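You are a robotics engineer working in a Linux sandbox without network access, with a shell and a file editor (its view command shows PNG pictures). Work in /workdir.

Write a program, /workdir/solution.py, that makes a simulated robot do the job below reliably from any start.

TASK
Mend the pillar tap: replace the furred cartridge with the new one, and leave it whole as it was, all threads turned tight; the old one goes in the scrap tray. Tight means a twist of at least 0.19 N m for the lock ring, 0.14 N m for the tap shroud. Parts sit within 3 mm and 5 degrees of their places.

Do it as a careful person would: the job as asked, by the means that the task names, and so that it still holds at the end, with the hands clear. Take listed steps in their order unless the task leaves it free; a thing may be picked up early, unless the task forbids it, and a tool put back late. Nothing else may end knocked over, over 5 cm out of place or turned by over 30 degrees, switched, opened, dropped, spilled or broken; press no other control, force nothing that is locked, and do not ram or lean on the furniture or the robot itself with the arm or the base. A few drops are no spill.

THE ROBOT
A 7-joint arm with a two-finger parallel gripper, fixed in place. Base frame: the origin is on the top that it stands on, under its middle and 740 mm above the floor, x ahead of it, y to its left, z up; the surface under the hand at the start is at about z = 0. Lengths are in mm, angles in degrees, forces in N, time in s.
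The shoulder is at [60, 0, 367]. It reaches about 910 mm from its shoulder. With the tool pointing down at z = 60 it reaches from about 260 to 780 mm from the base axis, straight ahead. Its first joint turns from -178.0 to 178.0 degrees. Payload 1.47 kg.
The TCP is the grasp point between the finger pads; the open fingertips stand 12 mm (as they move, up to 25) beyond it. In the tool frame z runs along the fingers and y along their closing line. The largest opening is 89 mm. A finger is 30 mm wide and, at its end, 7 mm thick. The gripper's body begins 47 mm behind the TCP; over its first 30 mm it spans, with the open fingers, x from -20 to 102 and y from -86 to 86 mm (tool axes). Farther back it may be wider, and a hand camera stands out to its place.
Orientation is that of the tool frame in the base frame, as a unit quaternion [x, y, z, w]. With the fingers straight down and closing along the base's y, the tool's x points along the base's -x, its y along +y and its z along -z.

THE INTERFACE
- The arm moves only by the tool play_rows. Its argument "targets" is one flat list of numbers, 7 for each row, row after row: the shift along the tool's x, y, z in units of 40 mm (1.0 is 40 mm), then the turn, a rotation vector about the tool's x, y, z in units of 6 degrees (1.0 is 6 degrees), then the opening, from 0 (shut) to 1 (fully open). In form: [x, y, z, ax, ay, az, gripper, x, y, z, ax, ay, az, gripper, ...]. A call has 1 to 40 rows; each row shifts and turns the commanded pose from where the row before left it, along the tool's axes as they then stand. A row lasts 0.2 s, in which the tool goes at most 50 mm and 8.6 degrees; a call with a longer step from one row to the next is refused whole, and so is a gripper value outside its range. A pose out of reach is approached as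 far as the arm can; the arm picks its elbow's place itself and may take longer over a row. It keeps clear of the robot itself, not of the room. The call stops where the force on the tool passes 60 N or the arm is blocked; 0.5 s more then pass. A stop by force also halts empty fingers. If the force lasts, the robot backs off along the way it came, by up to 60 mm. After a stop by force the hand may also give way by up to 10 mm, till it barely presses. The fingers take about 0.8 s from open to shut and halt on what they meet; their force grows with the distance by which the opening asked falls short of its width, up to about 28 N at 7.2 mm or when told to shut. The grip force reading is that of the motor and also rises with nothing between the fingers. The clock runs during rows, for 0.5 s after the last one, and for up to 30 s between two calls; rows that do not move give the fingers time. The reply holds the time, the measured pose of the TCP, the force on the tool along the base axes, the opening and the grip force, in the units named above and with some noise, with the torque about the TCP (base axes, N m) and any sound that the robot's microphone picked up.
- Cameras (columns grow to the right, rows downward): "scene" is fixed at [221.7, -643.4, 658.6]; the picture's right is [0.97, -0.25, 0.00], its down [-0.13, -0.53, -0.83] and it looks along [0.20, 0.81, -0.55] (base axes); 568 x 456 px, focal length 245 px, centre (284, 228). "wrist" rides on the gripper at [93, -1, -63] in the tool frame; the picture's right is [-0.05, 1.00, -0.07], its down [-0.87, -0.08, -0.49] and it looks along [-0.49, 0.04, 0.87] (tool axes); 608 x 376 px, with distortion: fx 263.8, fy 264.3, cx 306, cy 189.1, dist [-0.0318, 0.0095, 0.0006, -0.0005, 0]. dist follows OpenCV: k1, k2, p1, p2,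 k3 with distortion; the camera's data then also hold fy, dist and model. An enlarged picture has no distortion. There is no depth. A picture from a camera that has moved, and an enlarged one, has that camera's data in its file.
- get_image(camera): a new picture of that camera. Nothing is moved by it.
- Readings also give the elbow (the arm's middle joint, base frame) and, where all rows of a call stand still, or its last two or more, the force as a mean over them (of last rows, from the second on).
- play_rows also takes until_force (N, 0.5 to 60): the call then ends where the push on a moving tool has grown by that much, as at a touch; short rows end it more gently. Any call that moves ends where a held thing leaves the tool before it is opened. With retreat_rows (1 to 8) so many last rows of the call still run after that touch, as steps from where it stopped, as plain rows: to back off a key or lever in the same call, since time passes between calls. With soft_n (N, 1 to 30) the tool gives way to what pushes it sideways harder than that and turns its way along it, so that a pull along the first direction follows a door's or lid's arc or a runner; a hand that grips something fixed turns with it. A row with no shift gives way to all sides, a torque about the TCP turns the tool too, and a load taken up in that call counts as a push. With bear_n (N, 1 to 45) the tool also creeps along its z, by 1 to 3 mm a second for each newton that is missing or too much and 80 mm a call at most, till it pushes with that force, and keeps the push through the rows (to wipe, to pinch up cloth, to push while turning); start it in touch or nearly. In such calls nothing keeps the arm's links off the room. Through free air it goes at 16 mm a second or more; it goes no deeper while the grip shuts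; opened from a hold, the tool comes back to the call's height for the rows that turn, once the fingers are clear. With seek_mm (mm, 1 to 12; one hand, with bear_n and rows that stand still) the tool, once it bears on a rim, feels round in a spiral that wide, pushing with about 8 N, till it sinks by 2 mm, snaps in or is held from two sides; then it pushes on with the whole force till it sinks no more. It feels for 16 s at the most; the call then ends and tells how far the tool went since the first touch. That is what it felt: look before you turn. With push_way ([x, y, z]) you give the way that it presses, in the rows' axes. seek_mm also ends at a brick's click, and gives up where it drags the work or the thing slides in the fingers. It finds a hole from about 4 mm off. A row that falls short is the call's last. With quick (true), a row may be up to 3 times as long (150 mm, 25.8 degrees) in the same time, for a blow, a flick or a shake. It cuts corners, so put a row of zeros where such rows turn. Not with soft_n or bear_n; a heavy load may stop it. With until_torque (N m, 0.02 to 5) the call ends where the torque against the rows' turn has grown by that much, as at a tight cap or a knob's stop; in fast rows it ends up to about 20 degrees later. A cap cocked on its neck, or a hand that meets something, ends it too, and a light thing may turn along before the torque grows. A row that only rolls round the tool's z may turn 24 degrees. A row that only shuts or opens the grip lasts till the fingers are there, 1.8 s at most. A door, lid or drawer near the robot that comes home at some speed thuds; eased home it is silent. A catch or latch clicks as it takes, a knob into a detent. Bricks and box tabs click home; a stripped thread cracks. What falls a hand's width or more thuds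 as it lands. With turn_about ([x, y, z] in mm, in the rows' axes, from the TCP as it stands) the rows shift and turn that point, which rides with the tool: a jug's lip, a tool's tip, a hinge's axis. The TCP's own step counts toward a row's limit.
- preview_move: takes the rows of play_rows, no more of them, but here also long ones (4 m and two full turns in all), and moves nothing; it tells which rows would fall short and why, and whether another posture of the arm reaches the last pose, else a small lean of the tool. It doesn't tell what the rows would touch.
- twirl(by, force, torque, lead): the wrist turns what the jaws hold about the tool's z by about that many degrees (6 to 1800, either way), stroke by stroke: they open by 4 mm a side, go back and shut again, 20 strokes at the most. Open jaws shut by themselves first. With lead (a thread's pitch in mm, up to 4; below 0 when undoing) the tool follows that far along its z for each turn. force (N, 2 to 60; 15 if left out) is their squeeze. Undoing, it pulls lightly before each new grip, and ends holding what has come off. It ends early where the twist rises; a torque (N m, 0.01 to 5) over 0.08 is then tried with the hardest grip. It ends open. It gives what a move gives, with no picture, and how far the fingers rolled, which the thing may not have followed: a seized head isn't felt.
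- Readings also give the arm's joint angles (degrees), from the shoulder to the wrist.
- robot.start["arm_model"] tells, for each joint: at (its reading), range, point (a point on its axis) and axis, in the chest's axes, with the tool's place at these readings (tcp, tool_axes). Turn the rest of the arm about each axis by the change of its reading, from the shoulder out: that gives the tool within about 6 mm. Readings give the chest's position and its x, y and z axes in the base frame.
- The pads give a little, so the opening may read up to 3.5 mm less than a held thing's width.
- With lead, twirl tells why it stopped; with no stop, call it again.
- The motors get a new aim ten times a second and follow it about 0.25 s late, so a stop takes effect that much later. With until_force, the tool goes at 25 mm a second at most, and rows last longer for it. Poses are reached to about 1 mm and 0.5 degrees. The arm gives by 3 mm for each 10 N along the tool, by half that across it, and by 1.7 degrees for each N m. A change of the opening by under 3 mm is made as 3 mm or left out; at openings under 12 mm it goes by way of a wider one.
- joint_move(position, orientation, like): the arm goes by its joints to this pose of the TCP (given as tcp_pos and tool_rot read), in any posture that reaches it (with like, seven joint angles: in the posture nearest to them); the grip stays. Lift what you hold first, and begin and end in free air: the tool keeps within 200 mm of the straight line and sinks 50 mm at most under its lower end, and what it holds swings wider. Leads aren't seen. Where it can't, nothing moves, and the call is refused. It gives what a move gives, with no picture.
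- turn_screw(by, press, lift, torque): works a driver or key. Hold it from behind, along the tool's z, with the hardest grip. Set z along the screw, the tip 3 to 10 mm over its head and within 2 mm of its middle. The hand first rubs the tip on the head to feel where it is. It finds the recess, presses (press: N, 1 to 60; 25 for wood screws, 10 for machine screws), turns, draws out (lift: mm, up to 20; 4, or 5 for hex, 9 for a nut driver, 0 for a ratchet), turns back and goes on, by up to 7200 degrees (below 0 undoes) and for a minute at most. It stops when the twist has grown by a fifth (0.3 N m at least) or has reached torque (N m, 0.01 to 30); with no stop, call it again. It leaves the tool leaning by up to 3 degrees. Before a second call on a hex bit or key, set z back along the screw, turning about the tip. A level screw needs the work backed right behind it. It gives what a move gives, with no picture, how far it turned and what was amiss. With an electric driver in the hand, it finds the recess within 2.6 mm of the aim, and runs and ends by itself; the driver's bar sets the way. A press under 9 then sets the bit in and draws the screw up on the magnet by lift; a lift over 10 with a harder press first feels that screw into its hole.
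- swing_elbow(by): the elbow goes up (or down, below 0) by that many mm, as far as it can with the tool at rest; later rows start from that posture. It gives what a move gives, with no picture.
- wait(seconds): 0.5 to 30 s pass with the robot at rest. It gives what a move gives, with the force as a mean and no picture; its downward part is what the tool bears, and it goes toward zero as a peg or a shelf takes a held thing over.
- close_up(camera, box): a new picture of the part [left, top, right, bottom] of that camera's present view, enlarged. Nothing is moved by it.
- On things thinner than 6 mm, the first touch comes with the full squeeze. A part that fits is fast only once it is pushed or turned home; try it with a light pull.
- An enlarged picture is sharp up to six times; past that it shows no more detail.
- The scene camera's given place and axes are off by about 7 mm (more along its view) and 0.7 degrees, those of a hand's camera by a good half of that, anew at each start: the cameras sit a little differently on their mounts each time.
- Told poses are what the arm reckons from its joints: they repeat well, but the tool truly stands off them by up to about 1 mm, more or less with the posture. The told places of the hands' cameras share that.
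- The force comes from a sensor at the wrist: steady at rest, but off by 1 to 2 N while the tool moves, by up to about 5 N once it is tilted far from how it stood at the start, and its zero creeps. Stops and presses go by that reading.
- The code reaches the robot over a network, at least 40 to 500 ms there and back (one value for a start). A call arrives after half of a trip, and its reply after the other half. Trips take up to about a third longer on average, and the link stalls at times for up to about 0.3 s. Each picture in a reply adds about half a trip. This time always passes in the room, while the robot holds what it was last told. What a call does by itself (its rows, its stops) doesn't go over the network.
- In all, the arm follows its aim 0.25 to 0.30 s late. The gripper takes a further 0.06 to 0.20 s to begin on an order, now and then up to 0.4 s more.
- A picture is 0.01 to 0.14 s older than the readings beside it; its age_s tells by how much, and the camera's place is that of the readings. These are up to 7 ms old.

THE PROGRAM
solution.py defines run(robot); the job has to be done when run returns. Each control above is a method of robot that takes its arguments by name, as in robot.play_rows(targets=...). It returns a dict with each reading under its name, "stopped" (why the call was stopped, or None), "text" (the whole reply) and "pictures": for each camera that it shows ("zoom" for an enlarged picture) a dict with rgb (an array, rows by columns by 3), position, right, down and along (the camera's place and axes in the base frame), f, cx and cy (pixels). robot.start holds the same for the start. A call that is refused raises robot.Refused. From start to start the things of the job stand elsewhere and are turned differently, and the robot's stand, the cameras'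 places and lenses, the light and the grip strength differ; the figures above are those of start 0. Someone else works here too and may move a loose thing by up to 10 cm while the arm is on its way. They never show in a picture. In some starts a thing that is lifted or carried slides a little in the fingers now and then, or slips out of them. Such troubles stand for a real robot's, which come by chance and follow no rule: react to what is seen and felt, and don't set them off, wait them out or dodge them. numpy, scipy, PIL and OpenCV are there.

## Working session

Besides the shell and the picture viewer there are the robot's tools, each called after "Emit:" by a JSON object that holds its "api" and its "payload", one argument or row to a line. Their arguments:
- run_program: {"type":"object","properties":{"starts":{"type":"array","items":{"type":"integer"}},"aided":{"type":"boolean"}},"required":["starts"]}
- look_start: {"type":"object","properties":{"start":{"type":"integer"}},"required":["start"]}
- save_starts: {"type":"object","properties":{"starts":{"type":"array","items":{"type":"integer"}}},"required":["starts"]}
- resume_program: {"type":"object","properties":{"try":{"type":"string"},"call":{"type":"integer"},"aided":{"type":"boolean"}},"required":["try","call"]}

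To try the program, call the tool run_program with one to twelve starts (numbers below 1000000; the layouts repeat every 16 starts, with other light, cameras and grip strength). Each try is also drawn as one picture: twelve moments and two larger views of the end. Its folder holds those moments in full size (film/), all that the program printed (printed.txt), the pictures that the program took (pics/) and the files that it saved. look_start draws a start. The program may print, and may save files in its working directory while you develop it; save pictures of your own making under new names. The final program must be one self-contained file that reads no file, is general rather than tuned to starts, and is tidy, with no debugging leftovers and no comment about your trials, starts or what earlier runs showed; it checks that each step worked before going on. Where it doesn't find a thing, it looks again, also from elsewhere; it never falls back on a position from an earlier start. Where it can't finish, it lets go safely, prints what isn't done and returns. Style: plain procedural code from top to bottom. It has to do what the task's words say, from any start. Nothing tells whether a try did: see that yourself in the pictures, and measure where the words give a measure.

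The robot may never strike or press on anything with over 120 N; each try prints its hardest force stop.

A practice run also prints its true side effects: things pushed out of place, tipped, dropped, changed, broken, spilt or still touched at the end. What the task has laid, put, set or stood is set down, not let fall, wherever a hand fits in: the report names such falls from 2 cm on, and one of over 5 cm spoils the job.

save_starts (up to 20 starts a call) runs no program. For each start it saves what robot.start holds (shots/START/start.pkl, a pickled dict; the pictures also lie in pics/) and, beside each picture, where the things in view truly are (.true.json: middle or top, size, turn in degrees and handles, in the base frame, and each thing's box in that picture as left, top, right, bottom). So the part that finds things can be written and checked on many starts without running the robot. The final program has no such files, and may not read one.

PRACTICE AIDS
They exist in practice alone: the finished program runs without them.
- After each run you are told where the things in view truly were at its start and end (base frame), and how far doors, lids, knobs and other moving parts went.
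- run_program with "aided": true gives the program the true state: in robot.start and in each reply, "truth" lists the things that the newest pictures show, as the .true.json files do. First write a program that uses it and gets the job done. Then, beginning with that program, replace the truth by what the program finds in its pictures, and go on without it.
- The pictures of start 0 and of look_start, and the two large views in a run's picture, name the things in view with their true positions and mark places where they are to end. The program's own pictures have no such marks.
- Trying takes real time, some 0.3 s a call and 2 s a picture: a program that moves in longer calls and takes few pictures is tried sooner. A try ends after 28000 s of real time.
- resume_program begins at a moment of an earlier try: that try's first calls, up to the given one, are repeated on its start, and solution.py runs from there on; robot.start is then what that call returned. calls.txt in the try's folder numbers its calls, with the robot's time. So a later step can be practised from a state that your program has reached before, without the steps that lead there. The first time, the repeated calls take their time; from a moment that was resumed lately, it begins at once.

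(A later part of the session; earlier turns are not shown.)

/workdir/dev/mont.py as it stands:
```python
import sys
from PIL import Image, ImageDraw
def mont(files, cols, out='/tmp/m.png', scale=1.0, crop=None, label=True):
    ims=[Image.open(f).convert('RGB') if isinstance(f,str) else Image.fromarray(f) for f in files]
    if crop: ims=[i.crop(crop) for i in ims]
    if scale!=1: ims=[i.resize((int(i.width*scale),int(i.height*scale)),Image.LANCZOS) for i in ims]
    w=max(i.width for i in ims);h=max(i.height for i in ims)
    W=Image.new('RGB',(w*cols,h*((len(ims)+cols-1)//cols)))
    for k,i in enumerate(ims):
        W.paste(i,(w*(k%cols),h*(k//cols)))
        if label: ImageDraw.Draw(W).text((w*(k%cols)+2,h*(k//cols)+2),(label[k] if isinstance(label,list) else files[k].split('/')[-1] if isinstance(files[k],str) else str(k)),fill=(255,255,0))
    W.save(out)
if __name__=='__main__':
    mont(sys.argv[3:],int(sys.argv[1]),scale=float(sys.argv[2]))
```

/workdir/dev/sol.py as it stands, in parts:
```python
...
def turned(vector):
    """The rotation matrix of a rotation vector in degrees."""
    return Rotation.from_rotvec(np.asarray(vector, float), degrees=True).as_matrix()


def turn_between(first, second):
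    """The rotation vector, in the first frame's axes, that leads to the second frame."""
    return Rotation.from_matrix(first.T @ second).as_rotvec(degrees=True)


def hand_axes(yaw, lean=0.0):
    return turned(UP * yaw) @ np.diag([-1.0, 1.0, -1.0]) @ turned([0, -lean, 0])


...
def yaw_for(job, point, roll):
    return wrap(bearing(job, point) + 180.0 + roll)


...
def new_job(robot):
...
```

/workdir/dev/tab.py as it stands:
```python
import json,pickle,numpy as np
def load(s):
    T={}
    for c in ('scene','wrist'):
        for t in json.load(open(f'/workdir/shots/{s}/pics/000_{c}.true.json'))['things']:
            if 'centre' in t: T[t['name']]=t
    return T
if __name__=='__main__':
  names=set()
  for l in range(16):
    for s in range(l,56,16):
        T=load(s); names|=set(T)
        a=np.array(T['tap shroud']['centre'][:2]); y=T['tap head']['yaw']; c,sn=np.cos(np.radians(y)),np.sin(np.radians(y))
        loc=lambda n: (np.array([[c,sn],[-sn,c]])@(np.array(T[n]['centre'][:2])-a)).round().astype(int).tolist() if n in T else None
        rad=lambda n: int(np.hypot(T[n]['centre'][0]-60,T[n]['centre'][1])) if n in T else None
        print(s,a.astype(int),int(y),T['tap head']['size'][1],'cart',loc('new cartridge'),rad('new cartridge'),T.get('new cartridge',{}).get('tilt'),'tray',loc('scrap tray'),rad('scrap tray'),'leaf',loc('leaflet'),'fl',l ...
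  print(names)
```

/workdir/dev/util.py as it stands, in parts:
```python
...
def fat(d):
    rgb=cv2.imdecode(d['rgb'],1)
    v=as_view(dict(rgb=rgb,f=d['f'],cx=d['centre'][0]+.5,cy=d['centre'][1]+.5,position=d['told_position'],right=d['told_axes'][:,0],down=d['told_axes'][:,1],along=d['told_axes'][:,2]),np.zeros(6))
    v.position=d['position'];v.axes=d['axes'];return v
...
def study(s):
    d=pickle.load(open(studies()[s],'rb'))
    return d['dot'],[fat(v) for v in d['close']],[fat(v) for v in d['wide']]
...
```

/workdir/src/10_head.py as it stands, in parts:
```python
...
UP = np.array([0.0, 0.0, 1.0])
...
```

```bash
cd /workdir && cat dev/build.sh dev/log.py dev/util.py; ls runs | tail -60
```

```text
#!/bin/bash
# build.sh [extra dev files appended]
cd /workdir; cat src/*.py > dev/sol.py; cat src/*.py "$@" > solution.py


import pickle, sys, functools
np.set_printoptions(suppress=True)
_L = dict(f=open('log.txt', 'w'), job=None, n=0, truth={}, last={})
def slim(v):
    return dict(rgb=cv2.imencode('.png', v.rgb)[1], f=v.f, centre=v.centre, told_position=v.told_position, told_axes=v.told_axes, position=v.position, axes=v.axes)
def _w(*a):
    print(*a, file=_L['f'], flush=True)
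_NAMES = {'head': 'tap head', 'shroud': 'tap shroud'}
_take_in = take_in
def take_in(job, reply):
    _take_in(job, reply); _L['job'] = job
    st = []; f = sys._getframe(1)
    while f and f.f_code.co_name != 'run':
        if f.f_code.co_name not in ('play', 'wrapped'): st.append(f.f_code.co_name)
        f = f.f_back
    ch = []
    T = reply.get('truth', [])
    for t in (T['things'] if isinstance(T, dict) else T):
        if 'centre' in t:
            key = (t['centre'], t['yaw'], t['tilt'])
            _L['truth'][t['name']] = t
            if _L['last'].get(t['name']) != key:
                d = (np.array(t['centre']) - job.position) @ job.axes
                ch.append('%s %s y%d t%d%s' % (t['name'], [int(v) for v in t['centre']], t['yaw'], t['tilt'], ' in(%.0f,%.0f,%.0f)' % tuple(d) if np.linalg.norm(d) < 60 else ''))
            _L['last'][t['name']] = key
    _w('#%d %.0f' % (_L['n'], reply['t']), '>'.join(st[::-1]), 'p', job.position.tolist(), 'y%.1f' % wrap(yaw_of(job.axes)), 'F', job.force.round(1).tolist(), 'T', job.twist, 'w', job.width, reply.get('heard', ''), (reply.get('stopped') or '')[:70], '|', '; '.join(ch))
class _Robot:
    def __init__(self, r): self.r = r; self.start = r.start; self.Refused = r.Refused
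    def __getattr__(self, name):
        def call(**kw):
            _L['n'] += 1
            return getattr(self.r, name)(**kw)
        return call
_fit_standing = fit_standing
def fit_standing(job, views, part, place, *a, **k):
    out = _fit_standing(job, views, part, place, *a, **k)
    t = _L['truth'].get(_NAMES.get(part.name, part.name), {})
    _w('FIT', part.name, np.round(place, 1), '->', np.round(out[0], 1), 'score %.2f' % out[1], 'true', t.get('centre'), t.get('yaw'), t.get('tilt'))
    pickle.dump(dict(views=[slim(v) for v in views], name=part.name, place=out[0], guess=place, score=out[1], scale=job.scale, foot=job.foot, truth=t), open('fit%04d.pkl' % _L['n'], 'wb'))
    return out
_fit_held = fit_held
def fit_held(job, v, part):
    out = _fit_held(job, v, part)
    _w('HELD', part.name, np.round(out, 2))
    pickle.dump(dict(view=slim(v), name=part.name, position=job.position, axes=job.axes, scale=job.scale, foot=job.foot, truth=_L['truth'].get(_NAMES.get(part.name, part.name), {})), open('hand%04d.pkl' % _L['n'], 'wb'))
    return out
_grasp = grasp
def grasp(job, part):
    if 'truth' in job.reply and _NAMES.get(part.name, part.name) not in str(job.reply['truth']):
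        look_closely(job, job.position - UP * 15, 45)
    return _grasp(job, part)
_run = run
def run(robot):
    try:
        _run(_Robot(robot))
    except Exception as e:
        import traceback
        print('FAILED', repr(e), [f.name for f in traceback.extract_tb(e.__traceback__)][2:], traceback.extract_tb(e.__traceback__)[-1].lineno)
    job = _L['job']
    print('foot', job.foot.round(1), 'scale %.3f' % job.scale, 'lever %.1f' % job.lever)
import pickle,numpy as np,cv2,sys,glob,json,re
sys.path.insert(0,'/workdir/dev')
from sol import *
from mont import mont
def fat(d):
    rgb=cv2.imdecode(d['rgb'],1)
    v=as_view(dict(rgb=rgb,f=d['f'],cx=d['centre'][0]+.5,cy=d['centre'][1]+.5,position=d['told_position'],right=d['told_axes'][:,0],down=d['told_axes'][:,1],along=d['told_axes'][:,2]),np.zeros(6))
    v.position=d['position'];v.axes=d['axes'];return v
def frompic(fn,err=np.zeros(6)):
    d=json.load(open(fn.replace('.png','.json'))); d['rgb']=cv2.imread(fn)[...,::-1]
    return as_view(d,err)
def draw(im,v,P,col=(0,255,0),k=1,line=True):
    uv=((project(v,P)+.5)*k-.5).reshape(-1,2)
    if line: cv2.polylines(im,[(uv*16).round().astype(np.int32)],False,col,1,cv2.LINE_AA,4)
    else:
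        for p in uv: cv2.circle(im,tuple((p*16).round().astype(int).tolist()),12,col,-1,cv2.LINE_AA,4)
def studies():
    out={}
    for fn in sorted(glob.glob('/workdir/runs/02[1-3]_start*/study.pkl')):
        out[int(re.search(r'start(\d+)',fn)[1])]=fn
    return dict(sorted(out.items()))
def study(s):
    d=pickle.load(open(studies()[s],'rb'))
    return d['dot'],[fat(v) for v in d['close']],[fat(v) for v in d['wide']]
from tab import load
def mkjob(st):
    dot,close,wide=study(st); T=load(st); h=T['tap head']
    s=(h['foot_top_z'][1]-T['new cartridge']['foot_top_z'][0])/179.6
    job=new_job(SimpleNamespace(start=pickle.load(open(f'shots/{st}/start.pkl','rb'))))
    job.top,job.scale,job.foot=dot,s,dot-UP*179.6*s
    job.lever=h['yaw']-90; job.spout=job.lever+50
    job.cruise = job.foot[2] + 235
    job.tap, job.parts, job.head = tap_points(job), [], None
    map_table(job,wide)
    p=new_part(job,'c','cartridge'); p.place=at_height(T['new cartridge']['centre'],job.foot[2])
    return job,p
002_start0
003_start0
004_start0
005_start0
006_start0
007_start0
008_start0
009_start0
010_start0
011_start0
012_start0
013_start0
014_start0
015_start0
016_start0
017_start0
018_start0
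021_start13
021_start2
021_start4
022_start0
022_start1
022_start11
022_start12
022_start19
022_start2
022_start25
022_start42
022_start5
022_start6
022_start7
022_start8
023_start19
023_start25
023_start36
023_start42
023_start46
023_start47
024_start0
024_start4
025_start0
025_start11
025_start12
025_start4
025_start5
025_start7
026_start0
026_start13
026_start16
026_start18
026_start2
026_start22
026_start29
026_start3
026_start32
026_start35
026_start45
026_start6
```

View /workdir/start0/pics/000_scene.png

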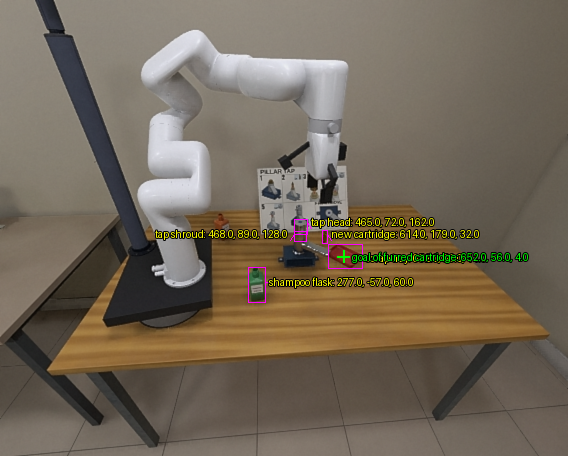

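```bash
cd /workdir && ls runs/025_start5 runs/025_start5/film runs/026_start0 | head -120; cat dev/mont.py dev/tab.py dev/shape.py dev/d2.py; cat shots/0/pics/*wrist.true.json | head -60
```

```text
runs/025_start5:
calls.txt
film
film.png
fit0206.pkl
fit0229.pkl
fit0285.pkl
fit0432.pkl
fit0479.pkl
hand0242.pkl
hand0298.pkl
hand0445.pkl
hand0492.pkl
log.txt
pics
printed.txt
solution.py

runs/025_start5/film:
00_0s.png
01_38s.png
02_72s.png
03_108s.png
04_160s.png
05_228s.png
06_357s.png
07_496s.png
08_648s.png
09_761s.png
10_898s.png
11_1008s.png

runs/026_start0:
calls.txt
film
film.png
log.txt
pics
printed.txt
solution.py
import sys
from PIL import Image, ImageDraw
def mont(files, cols, out='/tmp/m.png', scale=1.0, crop=None, label=True):
    ims=[Image.open(f).convert('RGB') if isinstance(f,str) else Image.fromarray(f) for f in files]
    if crop: ims=[i.crop(crop) for i in ims]
    if scale!=1: ims=[i.resize((int(i.width*scale),int(i.height*scale)),Image.LANCZOS) for i in ims]
    w=max(i.width for i in ims);h=max(i.height for i in ims)
    W=Image.new('RGB',(w*cols,h*((len(ims)+cols-1)//cols)))
    for k,i in enumerate(ims):
        W.paste(i,(w*(k%cols),h*(k//cols)))
        if label: ImageDraw.Draw(W).text((w*(k%cols)+2,h*(k//cols)+2),(label[k] if isinstance(label,list) else files[k].split('/')[-1] if isinstance(files[k],str) else str(k)),fill=(255,255,0))
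    W.save(out)
if __name__=='__main__':
    mont(sys.argv[3:],int(sys.argv[1]),scale=float(sys.argv[2]))
import json,pickle,numpy as np
def load(s):
    T={}
    for c in ('scene','wrist'):
        for t in json.load(open(f'/workdir/shots/{s}/pics/000_{c}.true.json'))['things']:
            if 'centre' in t: T[t['name']]=t
    return T
if __name__=='__main__':
  names=set()
  for l in range(16):
    for s in range(l,56,16):
        T=load(s); names|=set(T)
        a=np.array(T['tap shroud']['centre'][:2]); y=T['tap head']['yaw']; c,sn=np.cos(np.radians(y)),np.sin(np.radians(y))
        loc=lambda n: (np.array([[c,sn],[-sn,c]])@(np.array(T[n]['centre'][:2])-a)).round().astype(int).tolist() if n in T else None
        rad=lambda n: int(np.hypot(T[n]['centre'][0]-60,T[n]['centre'][1])) if n in T else None
        print(s,a.astype(int),int(y),T['tap head']['size'][1],'cart',loc('new cartridge'),rad('new cartridge'),T.get('new cartridge',{}).get('tilt'),'tray',loc('scrap tray'),rad('scrap tray'),'leaf',loc('leaflet'),'fl',loc('shampoo flask'),loc('hand wash flask'))
  print(names)
from util import *
import sol
name=sys.argv[1]
D=[]
for fn in glob.glob('runs/02[45]_*/fit*.pkl'):
    d=pickle.load(open(fn,'rb'))
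    if name in d['name']: D.append(([fat(v) for v in d['views']],d['place'],d['scale'],d['foot']))
H=[]
for fn in glob.glob('runs/025_*/hand*.pkl'):
    d=pickle.load(open(fn,'rb'))
    if name in d['name']: H.append((fat(d['view']),d))
def mk(s,foot): return new_part(SimpleNamespace(scale=s,foot=foot,parts=[]),name,name)
def total():
    t=[likeness(v,mk(s,f),p[None],UP,.5)[0] for v,p,s,f in D]; h=[]
    for v,d in H:
        p=mk(d['scale'],d['foot']); O=np.mgrid[-1:1.1:.33,-1:1.1:.33,0:1].reshape(3,-1).T
        h.append(likeness([v],p,d['position']+(O+[0,0,p.grip])@d['axes'].T,UP,.5).max())
    return np.mean(t)+np.mean(h)
S=sol.SHAPES[name]
def setp(x):
    n=len(S['body']); zs=[0]+list(x[n:2*n])
    S['body']=[(x[i],zs[i],zs[i+1]) for i in range(n)]
    if S['marks']: S['marks']=[(x[-2],max(x[-1],zs[-1])),S['marks'][1]]
x=np.array([b[0] for b in S['body']]+[b[2] for b in S['body']]+(list(S['marks'][0]) if S['marks'] else []),float)
best=total(); print(best)
for it in range(3):
    for i in range(len(x)):
        for dlt in (-2,2,-1,1,-.4,.4,-.15,.15):
            y=x.copy(); y[i]+=dlt; setp(y); t=total()
            if t>best: best,x=t,y
setp(x); print(name,round(best,3),np.round(S['body'],2).tolist(),np.round(S['marks'],2).tolist())


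def run(robot):
    job = new_job(robot)
    def true():
        T = job.reply['truth']; T = T['things'] if isinstance(T, dict) else T
        t = [t for t in T if t['name'] == 'new cartridge']
        return t[0] if t else None
    t = true(); c = np.array(t['centre']); z0 = t['foot_top_z'][0]; job.foot = c; job.scale = job.lever = 1
    rise(job, 430); lookout = in_reach(job, at_height(job.position, 430), 310, 310)
    take_posture(job, lookout, yaw_for(job, lookout, 90))
    tap = np.array([x for x in robot.start['truth'] if x['name'] == 'tap shroud'][0]['centre'])
    for k in range(8):
        c = np.array(t['centre']); A = hand_axes(compass(tap - c))
        if t['tilt'] > 30 or abs(wrist_turn(job, c, yaw_of(A))) > 160: break
        job.opening = 30
        move(job, at_height(c, z0 + 235), A, 45); look(job)
        move(job, at_height(c, z0 + 110), A, 45); play(job, rest(8)); t = true() or t; c = np.array(t['centre'])
        move(job, at_height(c, z0 + 110), A, 45)
        move(job, at_height(c, z0 + 61), A, 25); set_jaws(job, 0)
        try:
            rise(job, z0 + 235, 25)
            shift(job, unit(at_height(job.shoulder - c, 0)) * 50, 25); shift(job, unit(at_height(job.shoulder - c, 0)) * -50, 25)
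            move(job, at_height(c, z0 + 76), A, 25); t = true()
            print('in z %.0f t%d;' % (job.position[2] - t['foot_top_z'][0] - 61, t['tilt']), end=' ')
            touch_down(job, 20)
        except RuntimeError as e:
            print('SLIP', k, str(e)[20:40], job.position[2] - z0, end=' '); job.opening = 30; play(job, rest(8)); look_closely(job, c, 200); play(job, rest(1)); t = true(); print(t and (np.array(t['centre']) - c, t['tilt']), end=' ')
            if not t: break
        set_jaws(job, 30); rise(job, z0 + 235, 45); t = true() or t
{"time_s": 0.0, "things": [{"name": "new cartridge", "centre": [614.0, 179.0, 32.0], "size": [21.0, 21.0, 64.0], "yaw": -95.0, "tilt": 0, "foot_top_z": [0.0, 64.0], "box": [422, 175, 444, 197]}, {"name": "tap shroud", "centre": [468.0, 89.0, 128.0], "size": [46.0, 46.0, 33.0], "yaw": 137.0, "tilt": 0, "foot_top_z": [112.0, 145.0], "box": [404, 109, 440, 145]}, {"name": "tap head", "centre": [465.0, 72.0, 162.0], "size": [47.0, 82.0, 34.0], "yaw": -10.0, "tilt": 0, "foot_top_z": [145.0, 180.0], "box": [395, 114, 467, 161]}, {"name": "scrap tray", "top": [652.0, 56.0, 4.0], "size": [115.0, 80.0], "yaw": 122.0}, {"name": "shampoo flask", "centre": [277.0, -57.0, 60.0], "size": [50.0, 50.0, 120.0], "yaw": -4.0, "tilt": 0, "foot_top_z": [0.0, 120.0]}, {"name": "scrap tray", "centre": [652.0, 56.0, 11.0], "size": [121.0, 86.0, 23.0], "yaw": 122.0, "tilt": 0, "foot_top_z": [0.0, 23.0], "box": [332, 172, 402, 232]}]}
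```

```bash
cd /workdir && cat > dev/t.py <<'E'
from util import *
ims=[];lab=[]
for fn in sorted(glob.glob('runs/025_start5/fit*.pkl'))[1:]:
    d=pickle.load(open(fn,'rb'))
    for v in d['views']:
        v=fat(v); ims.append(cv2.resize(v.rgb,(330,330))); lab.append('%s %s f%d'%(d['name'],v.rgb.shape[:2],v.f))
    print(d['name'],d['place'],d['score'])
for fn in sorted(glob.glob('runs/025_start5/hand*.pkl')):
    d=pickle.load(open(fn,'rb'));v=fat(d['view']); ims.append(cv2.resize(v.rgb,(330,330))); lab.append('%s %s f%d'%(d['name'],v.rgb.shape[:2],v.f))
mont(ims,4,label=lab)
E
python dev/t.py; sed -n 1,60p runs/025_start5/log.txt | cut -c1-220
```

```text
new cartridge [490.7436051   79.56333925  -8.8       ] 0.6796736
lock ring [410.1936051  429.86333925  -8.8       ] 0.6565936
shroud [519.3436051  168.86333925  -8.8       ] 0.42333636
head [400.3436051  139.71333925  -8.8       ] 0.56152576
#0 0 new_job p [363.5, -6.9, 436.5] y0.0 F [0.0, 0.0, 0.0] T 0.0 w 88.8   | new cartridge [333, 347, 24] y176 t0; tap shroud [340, 269, 124] y-150 t0; tap head [350, 254, 159] y33 t0; shampoo flask [298, 54, 51] y10 t0
#1 6 study>study_tap>find_dot>take_posture p [370.1, -6.9, 430.1] y58.9 F [-0.3, 0.0, -0.1] T 0.01 w 88.8   | 
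#2 10 study>study_tap>find_dot>confirm_dot>move p [345.8, 272.1, 340.3] y163.7 F [0.0, -0.1, -0.7] T 0.0 w 88.8   | leaflet [217, 502, 121] y43 t0; scrap tray [529, 336, 4] y-75 t0; hand wash flask [41, 281, 51] y56 t0
#4 14 study>study_tap>find_dot>confirm_dot>move p [345.6, 271.5, 340.3] y79.4 F [0.2, 0.2, 0.1] T 0.0 w 88.8   | 
#6 16 study>study_tap>go_round>move p [317.1, 146.2, 398.7] y80.0 F [0.0, 0.1, 0.1] T -0.01 w 88.8   | 
#7 18 study>study_tap>go_round p [317.2, 146.6, 398.3] y80.0 F [0.0, 0.1, -0.0] T 0.0 w 88.8   | 
#10 22 study>study_tap>go_round>move p [450.8, 209.6, 397.8] y151.8 F [0.0, -0.4, 0.4] T 0.0 w 88.8   | 
#11 23 study>study_tap>go_round p [450.4, 209.4, 397.6] y151.8 F [0.0, -0.2, -0.0] T 0.0 w 88.8   | 
#14 27 study>study_tap>go_round>move p [429.8, 357.2, 396.5] y-135.9 F [0.2, -0.3, -0.2] T 0.0 w 88.8   | 
#15 28 study>study_tap>go_round p [429.8, 356.9, 397.0] y-136.1 F [0.2, 0.0, -0.0] T 0.0 w 88.8   | 
#18 33 study>study_tap>go_round>move p [284.4, 381.0, 397.4] y-63.9 F [-0.2, 0.4, -0.3] T 0.0 w 88.8   | 
#19 34 study>study_tap>go_round p [284.4, 381.1, 397.5] y-64.1 F [-0.2, 0.4, -0.1] T 0.0 w 88.8   | 
#22 38 study>study_tap>go_round>move p [215.9, 252.3, 398.5] y7.9 F [-0.1, 0.5, 0.0] T 0.0 w 88.8   | 
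#23 39 study>study_tap>go_round p [215.9, 252.3, 398.3] y7.8 F [0.1, 0.2, -0.1] T 0.0 w 88.8   | 
#26 43 study>study_tap>move p [340.1, 269.1, 224.6] y-0.9 F [-0.3, -0.2, -0.4] T -0.01 w 88.8   | 
#27 44 study>study_tap p [339.8, 269.4, 224.7] y-1.0 F [-0.3, -0.0, -0.0] T 0.01 w 88.8   | 
#29 48 study>study_tap>move p [364.5, 234.6, 241.6] y-91.0 F [-0.3, 0.2, -0.1] T 0.0 w 88.8   | 
#30 49 study>study_tap p [364.5, 234.5, 241.4] y-90.6 F [-0.5, 0.2, 0.0] T -0.01 w 88.8   | 
#32 53 study>study_tap>move p [339.9, 269.7, 212.6] y178.7 F [-0.2, -0.1, 0.1] T 0.0 w 88.8   | 
#33 54 study>study_tap p [339.9, 269.7, 212.7] y178.9 F [0.0, -0.1, 0.0] T -0.01 w 88.8   | 
#35 59 study>study_tap>move p [366.0, 303.9, 236.0] y88.9 F [-0.7, 0.1, 0.1] T -0.01 w 88.8   | 
#36 60 study>study_tap p [366.1, 304.0, 236.0] y88.9 F [-0.8, 0.1, 0.1] T 0.0 w 88.8   | 
#38 63 study>study_tap>move p [339.2, 269.9, 222.3] y133.8 F [0.1, 0.3, 0.1] T -0.01 w 88.8   | 
#39 64 study>study_tap p [339.3, 270.1, 222.3] y133.8 F [-0.1, 0.3, 0.1] T -0.01 w 88.8   | 
#41 67 study>study_tap>set_jaws p [339.3, 270.0, 222.3] y133.8 F [-0.1, 0.2, 0.1] T -0.01 w 0.0   | 
#42 71 study>study_tap>touch_down>shift p [339.7, 270.1, 201.3] y133.8 F [-0.5, 0.2, 0.4] T 0.0 w 0.0  stopped in row 16: the force on the tool changed by as much as was ask | 
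#43 72 study>study_tap>rise>shift p [339.9, 269.2, 222.0] y133.8 F [-0.8, 0.2, 0.0] T 0.0 w 0.0   | 
#44 74 study>feel_table>travel>rise>shift p [339.5, 269.9, 226.0] y133.8 F [-0.5, 0.0, -0.2] T 0.0 w 0.0   | 
#45 76 study>feel_table>travel>move p [390.5, 148.8, 226.7] y84.5 F [-0.5, 0.3, 0.0] T 0.0 w 0.0   | 
#46 79 study>feel_table>move p [390.5, 149.9, 28.2] y84.6 F [-0.4, 0.3, 0.4] T -0.01 w 0.0   | 
#47 82 study>feel_table>touch_down>shift p [390.7, 149.8, 15.8] y84.6 F [-0.5, 0.1, 0.4] T 0.0 w 0.0  stopped in row 11: the force on the tool changed by as much as was ask | 
#48 85 take_off_head>take_hold>travel>rise>shift p [390.4, 148.5, 226.2] y84.6 F [-0.5, 0.3, 0.3] T -0.01 w 61.7   | 
#49 87 take_off_head>take_hold>travel>move p [339.9, 269.8, 226.4] y122.9 F [-0.3, 0.1, -0.1] T 0.0 w 61.7   | 
#50 89 take_off_head>take_hold>arrive p [340.9, 269.5, 175.7] y123.3 F [-0.2, -0.1, -0.3] T 0.01 w 61.7   | 
#51 90 take_off_head>take_hold>arrive p [340.0, 270.0, 170.0] y123.2 F [-0.1, 0.2, 0.0] T 0.01 w 61.7   | 
#52 92 take_off_head>take_hold p [340.1, 269.9, 170.2] y123.2 F [-0.2, 0.2, 0.0] T 0.01 w 61.7   | 
#53 94 take_off_head>take_hold>grasp>grasp>set_jaws p [339.9, 269.8, 170.2] y123.2 F [-0.3, 0.1, 0.2] T 0.01 w 48.8   | 
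#54 95 take_off_head>pull_out>ease>shift p [339.9, 269.8, 170.2] y123.2 F [2.5, 2.6, -7.2] T 0.01 w 48.8   | 
#55 97 take_off_head>pull_out>ease>shift p [339.9, 269.8, 170.2] y123.2 F [1.4, 1.2, -11.7] T 0.01 w 48.8   | 
#56 98 take_off_head>pull_out>ease>shift p [341.7, 271.4, 179.4] y123.4 F [-3.0, -2.0, -2.2] T -0.01 w 48.8 pop  | tap head [352, 256, 168] y33 t0 in(19,-0,11)
#57 100 take_off_head>pull_out>ease>shift p [341.2, 270.7, 180.4] y123.3 F [-1.3, -0.1, -1.5] T 0.0 w 48.8   | tap head [351, 255, 169] y33 t0 in(19,0,11)
#58 101 take_off_head>pull_out>ease>shift p [340.4, 269.8, 182.6] y123.3 F [-0.7, 0.4, -1.5] T -0.01 w 48.8   | tap head [350, 254, 171] y33 t0 in(18,1,12)
#59 103 take_off_head>pull_out>ease>shift p [340.4, 269.7, 185.2] y123.3 F [-0.3, 0.3, -1.5] T 0.0 w 48.8   | tap head [350, 254, 174] y33 t0 in(18,1,11)
#60 104 take_off_head>pull_out>ease>shift p [340.3, 269.7, 187.4] y123.3 F [-0.5, 0.4, -1.4] T 0.0 w 48.8   | tap head [350, 254, 176] y33 t0 in(18,1,11)
#61 106 take_off_head>pull_out>ease>shift p [340.4, 269.8, 189.8] y123.3 F [-0.5, 0.5, -1.4] T -0.01 w 48.8   | tap head [350, 254, 179] y33 t0 in(18,1,11)
#62 108 take_off_head>pull_out>ease>shift p [340.1, 270.8, 192.2] y123.3 F [-0.4, 0.2, -1.6] T -0.02 w 48.8   | tap head [350, 255, 181] y33 t0 in(19,0,11)
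#63 109 take_off_head>pull_out>ease>shift p [340.0, 270.7, 195.8] y123.3 F [-0.5, 0.0, -1.5] T 0.0 w 48.8   | tap head [350, 255, 185] y33 t0 in(19,0,11)
#64 111 park>set_down>travel>rise>shift p [340.1, 270.3, 226.1] y123.3 F [-0.4, 0.0, -1.6] T 0.0 w 48.8   | tap head [350, 255, 215] y33 t0 in(18,0,11)
#65 113 park>set_down>travel>move p [400.2, 139.4, 226.2] y92.3 F [-0.5, 0.5, -1.7] T 0.0 w 48.8   | tap head [401, 121, 215] y2 t0 in(18,-0,11)
#66 116 park>set_down>arrive p [400.4, 139.4, 48.2] y92.4 F [-0.6, 0.2, -1.4] T 0.0 w 48.8   | tap head [401, 121, 37] y2 t0 in(18,0,11)
#67 117 park>set_down>arrive p [400.0, 139.6, 41.9] y92.4 F [-0.6, -0.1, -1.3] T -0.01 w 48.8   | tap head [401, 121, 31] y2 t0 in(19,-0,11)
#68 121 park>set_down>touch_down>shift p [400.2, 140.1, 19.6] y92.3 F [-0.8, 0.0, 0.8] T 0.01 w 48.8  stopped in row 17: the force on the tool changed by as much as was ask | tap head [401, 121, 9] y2 t0 in(19,-0,11)
#69 123 park>set_down>set_jaws p [399.3, 140.1, 19.7] y92.3 F [-0.3, 0.2, 0.1] T 0.0 w 61.1   | 
#70 126 park>set_down>rise>shift p [399.1, 139.7, 227.1] y92.3 F [-0.4, 0.4, -0.2] T 0.0 w 61.1   | 
#71 128 unscrew>take_hold>travel>move p [340.5, 270.8, 226.0] y133.8 F [-0.1, 0.2, -0.3] T -0.01 w 61.1   | 
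#72 130 unscrew>take_hold>arrive p [340.2, 268.9, 141.2] y133.9 F [-0.5, 0.3, 0.4] T 0.0 w 61.1   | 
#73 131 unscrew>take_hold>arrive p [339.8, 270.3, 135.3] y134.0 F [-0.5, 0.2, -0.2] T 0.0 w 61.1   | 
#74 133 unscrew>take_hold p [339.7, 270.3, 135.4] y133.9 F [-0.5, 0.1, -0.0] T 0.0 w 61.1   | 
#75 135 unscrew>take_hold>grasp>grasp>set_jaws p [339.6, 270.2, 135.5] y134.0 F [-0.5, 0.0, 0.3] T 0.01 w 46.5   | 
#76 137 unscrew>roll_hand p [339.6, 270.1, 135.5] y143.8 F [-0.3, -0.2, 0.1] T -0.02 w 46.5   | tap shroud [340, 269, 124] y-140 t0 in(1,1,12)
```

View /tmp/m.png

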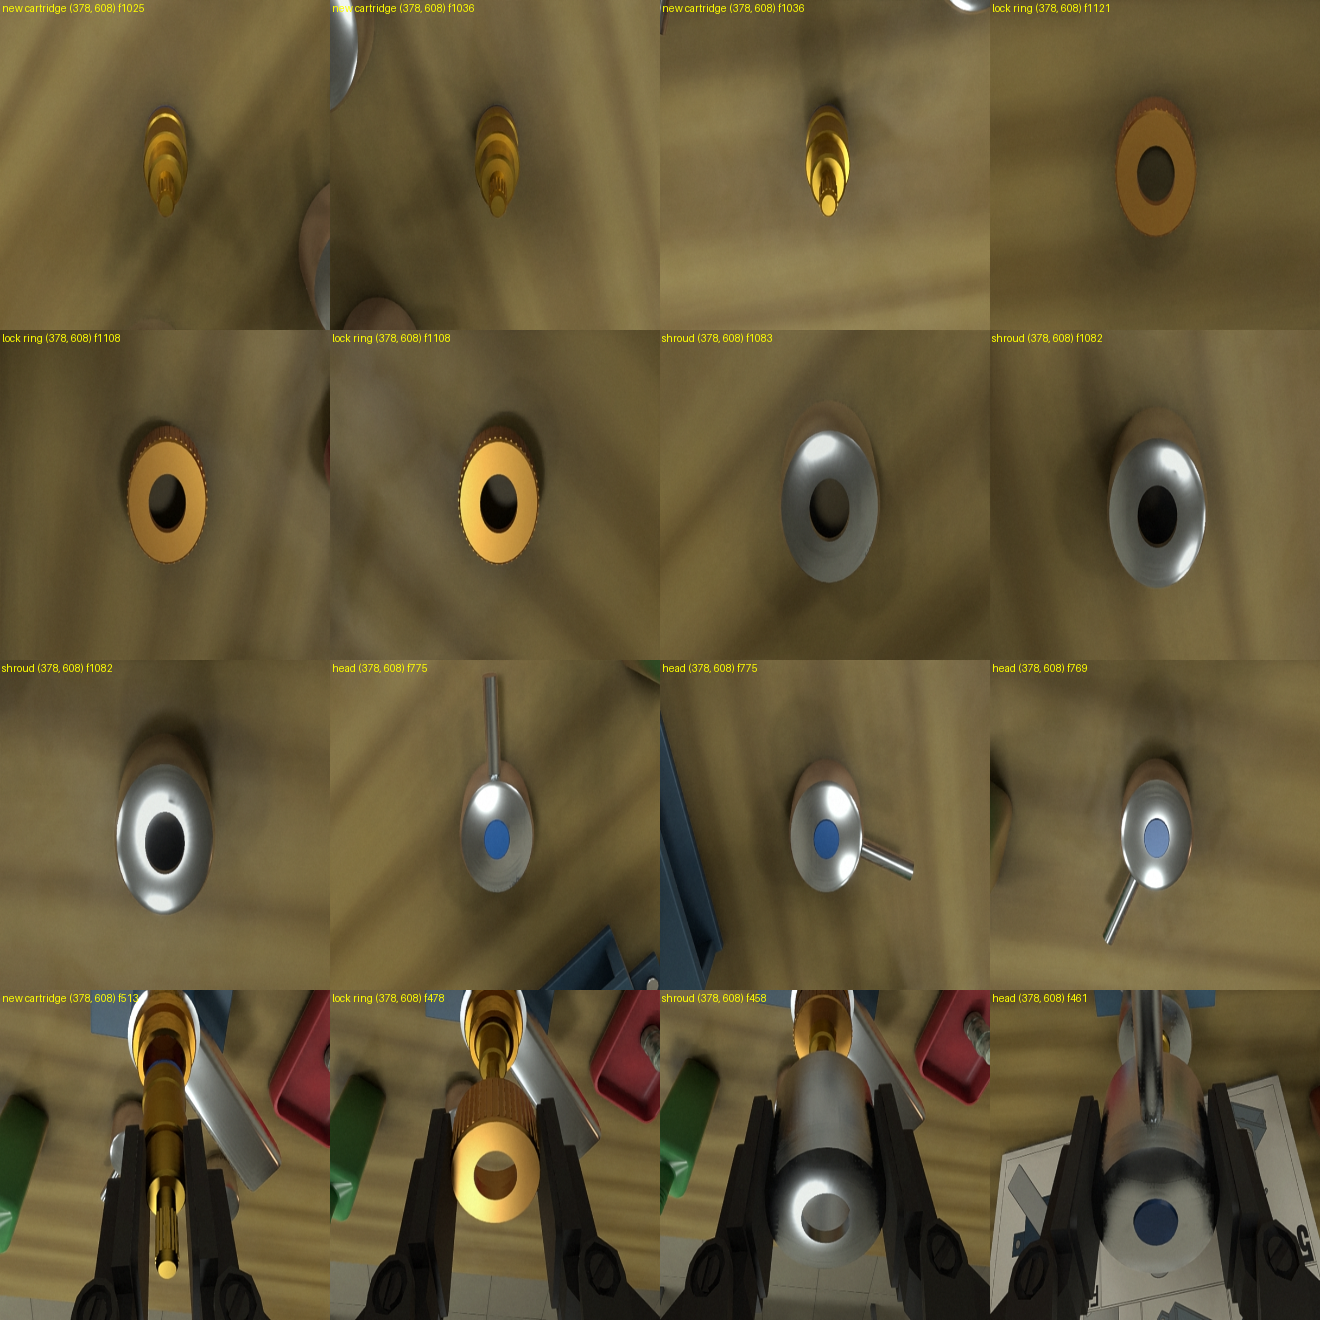

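```bash
cd /workdir && cat > dev/t.py <<'E'
from util import *
np.set_printoptions(suppress=True,precision=1,linewidth=150)
for s in (0,5):
    st=pickle.load(open(f'shots/{s}/start.pkl','rb')); m=st['arm_model']
    print({k:np.array(v) for k,v in m.items()} if s==0 else m['range'])
E
python dev/t.py; for s in 5 11 12; do grep tighten runs/025_start$s/log.txt | sed -E 's/.* T (-?[0-9.]+) w.*/\1/' | tr '\n' ' ' | sed -E 's/(0\.0[0-4]? )+/. /g'; echo; done; cat runs/026*/printed.txt | grep -o 'SLIP.*' | cut -c1-150
```

```text
{'at': array([-98. , -47.4,  62.3, 119.5,  40.8,  87.9, 132.6]), 'range': array([[-175.,  175.],
       [-116.,  118.],
       [-175.,  175.],
       [  -3.,  181.],
       [-175.,  175.],
       [ -95.,  178.],
       [-175.,  175.]]), 'point': array([[ 60. ,   0. ,   0. ],
       [ 60. ,   0. ,   0. ],
       [ 89.9, 213.6, 198.3],
       [133.7, 190.8, 216.3],
       [403.6, -28.8, 263. ],
       [403.6, -28.8, 263. ],
       [455.1, -84.9, 166.1]]), 'axis': array([[ 0. ,  0. ,  1. ],
       [ 1. , -0.1,  0. ],
       [ 0.1,  0.7,  0.7],
       [ 0.5,  0.5, -0.7],
       [ 0.7, -0.7, -0. ],
       [ 0.7,  0.7,  0. ],
       [ 0. , -0. , -1. ]]), 'slides': array([False, False, False, False, False, False, False]), 'tcp': array([455.4, -85. ,  16.3]), 'tool_axes': array([[-1.,  0., -0.],
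       [ 0.,  1., -0.],
       [ 0., -0., -1.]])}
[[-175.0, 175.0], [-116.0, 118.0], [-175.0, 175.0], [-3.0, 181.0], [-175.0, 175.0], [-95.0, 178.0], [-175.0, 175.0]]
. 0.15 0.19 0.19 0.22 0.24 0.24 0.55 0.21 0.82 
0.15 0.18 0.19 0.2 0.19 0.21 0.44 0.18 0.2 0.21 0.22 0.23 0.68 
0.22 0.22 0.23 0.23 0.58 0.17 0.18 0.18 0.37 
SLIP 7  stopped in row 5: t 163.2 (array([-26., -64., -22.]), 90) foot [592.  31.  28.] scale 1.000 lever 1.0
SLIP 6  stopped in row 7: t 234.7 (array([ 35., -12., -21.]), 90) foot [645.  12.  23.] scale 1.000 lever 1.0
```

```bash
cd /workdir && cat > dev/t2.py <<'E'
from util import *
dot,close,wide=study(5)
ims=[v.rgb for v in wide[:2]]+[v.rgb for v in close[5:7]]
mont(ims,2)
E
python dev/t2.py
```

```text
(no output)
```

View /tmp/m.png

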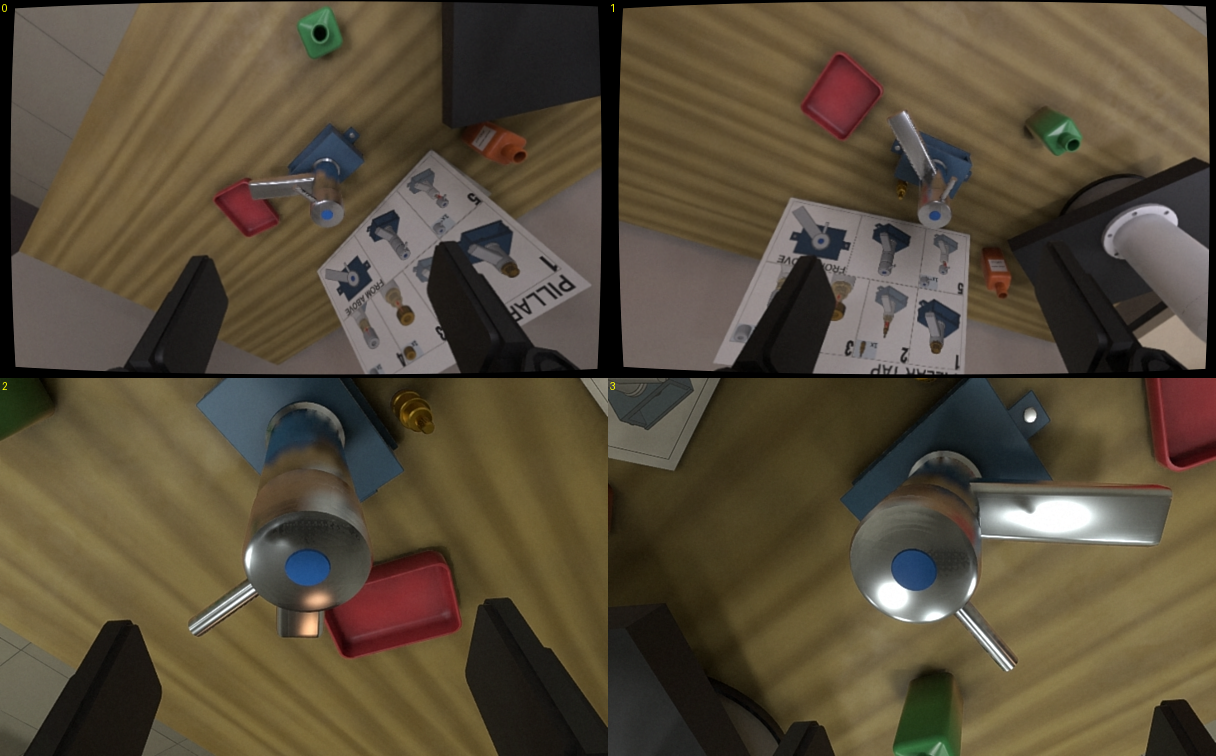

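```bash
cd /workdir && cat > dev/ik.py <<'E'
from util import *
np.set_printoptions(suppress=True,precision=0,linewidth=170)
st=pickle.load(open(f'shots/0/start.pkl','rb')); m={k:np.array(v,float) for k,v in st['arm_model'].items()}
job=new_job(SimpleNamespace(start=st))
def fk(q):
    R=np.eye(3);t=np.zeros(3)
    for k in range(7):
        r=turned(m['axis'][k]*(q[k]-m['at'][k])); t=t+R@(m['point'][k]-r@m['point'][k]); R=R@r
    return R@m['tcp']+t+np.array(st['chest position']),R@m['tool_axes'].T
def ik(p,A,q):
    def res(x):
        P,R=fk(np.insert(x,2,0)); return np.r_[P-p,3*turn_between(R,A)]
    s=least_squares(res,np.delete(q,2)); return np.insert(s.x,2,0),s.cost
for lean in (30,-60):
  for r in (300,420,540,650):
    out=[]
    for roll in (0,30,60,90,120,150):
        p=np.array([60+r,0,35.]); yaw=yaw_for(job,p,roll); q=np.array([0,20,0,80,0,60,-roll],float)
        for l in np.linspace(0,lean,7): q,c=ik(p,hand_axes(yaw,l),q)
        q2=q
        for z in (70,140,210): q2,c2=ik(p+UP*z,hand_axes(yaw,lean),q2)
        out.append('%4d%4d%5d/%4d%4d%5d%s'%(*q[4:],*q2[4:],'!' if max(c,c2)>1 else ' '))
    print(lean,r,'|'.join(out))
E
python dev/ik.py
```

```text
30 300    0  45    0/   0  79    0 | -16  43   -8/ -10  77  -16 | -37  38  -13/ -21  71  -33 | 131 -34 -192/ 148 -58 -222 | -30  96  -99/ -54 142 -132 |  31 -51 -150/ 130 -35 -258 
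30 420    0  60    0/   0  86    0 | -14  56  -13/ -11  82  -19 | -31  48  -24/ -22  73  -37 | -54  37  -30/ -34  59  -55 | -86  27  -30/ -44  41  -75 |-127  18  -23/ -49  19 -104 
30 540    0  79    0/   0 101    0 | -12  74  -18/ -11  95  -22 | -26  61  -34/ -22  81  -42 | -43  45  -45/ -33  64  -61 | -68  29  -51/ -42  43  -81 |-102  14  -51/ -45  21 -108 
30 650    0  91    0/   0 107    0!| -12  90  -23/ -13 107  -27!| -23  88  -47/ -23 104  -53!| -35  57  -59/ -30  74  -69 | -52  35  -71/ -37  49  -89 | -70  14  -84/ -35  27 -118 
-60 300    0-117    0/   0 -79    0 | -59 -78  -47/ -84 -60   -4 |-101 -54  -20/-115 -64   11 |-131 -62    3/-134 -75   19 |  46 143 -123/  85 157  -80 |  15  80 -173/  15 103 -167 
-60 420    0 -93    0/   0 -61    0 | 132  61 -181/ 113  39 -144 |  91  59 -171/  75  63 -140 |  58  68 -162/  51  82 -143 |  34  83 -160/  34 100 -150 |  17  99 -167/  18 116 -161 
-60 540    0 -72    0/   0 -49    0 | 132  51 -169/ 115  36 -141 |  89  57 -156/  77  60 -133 |  57  74 -148/  54  84 -134 |  37 102 -145/  39 112 -138 |  21 114 -157/  26 132 -149!
-60 650    0 -55    0/   0 -37    0 | 127  41 -157/ 109  32 -132 |  84  57 -141/  75  60 -124 |  55  85 -128/  55  91 -121 |  42  96 -136/  47 112 -124!|  24  99 -155/  30 116 -146!
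```

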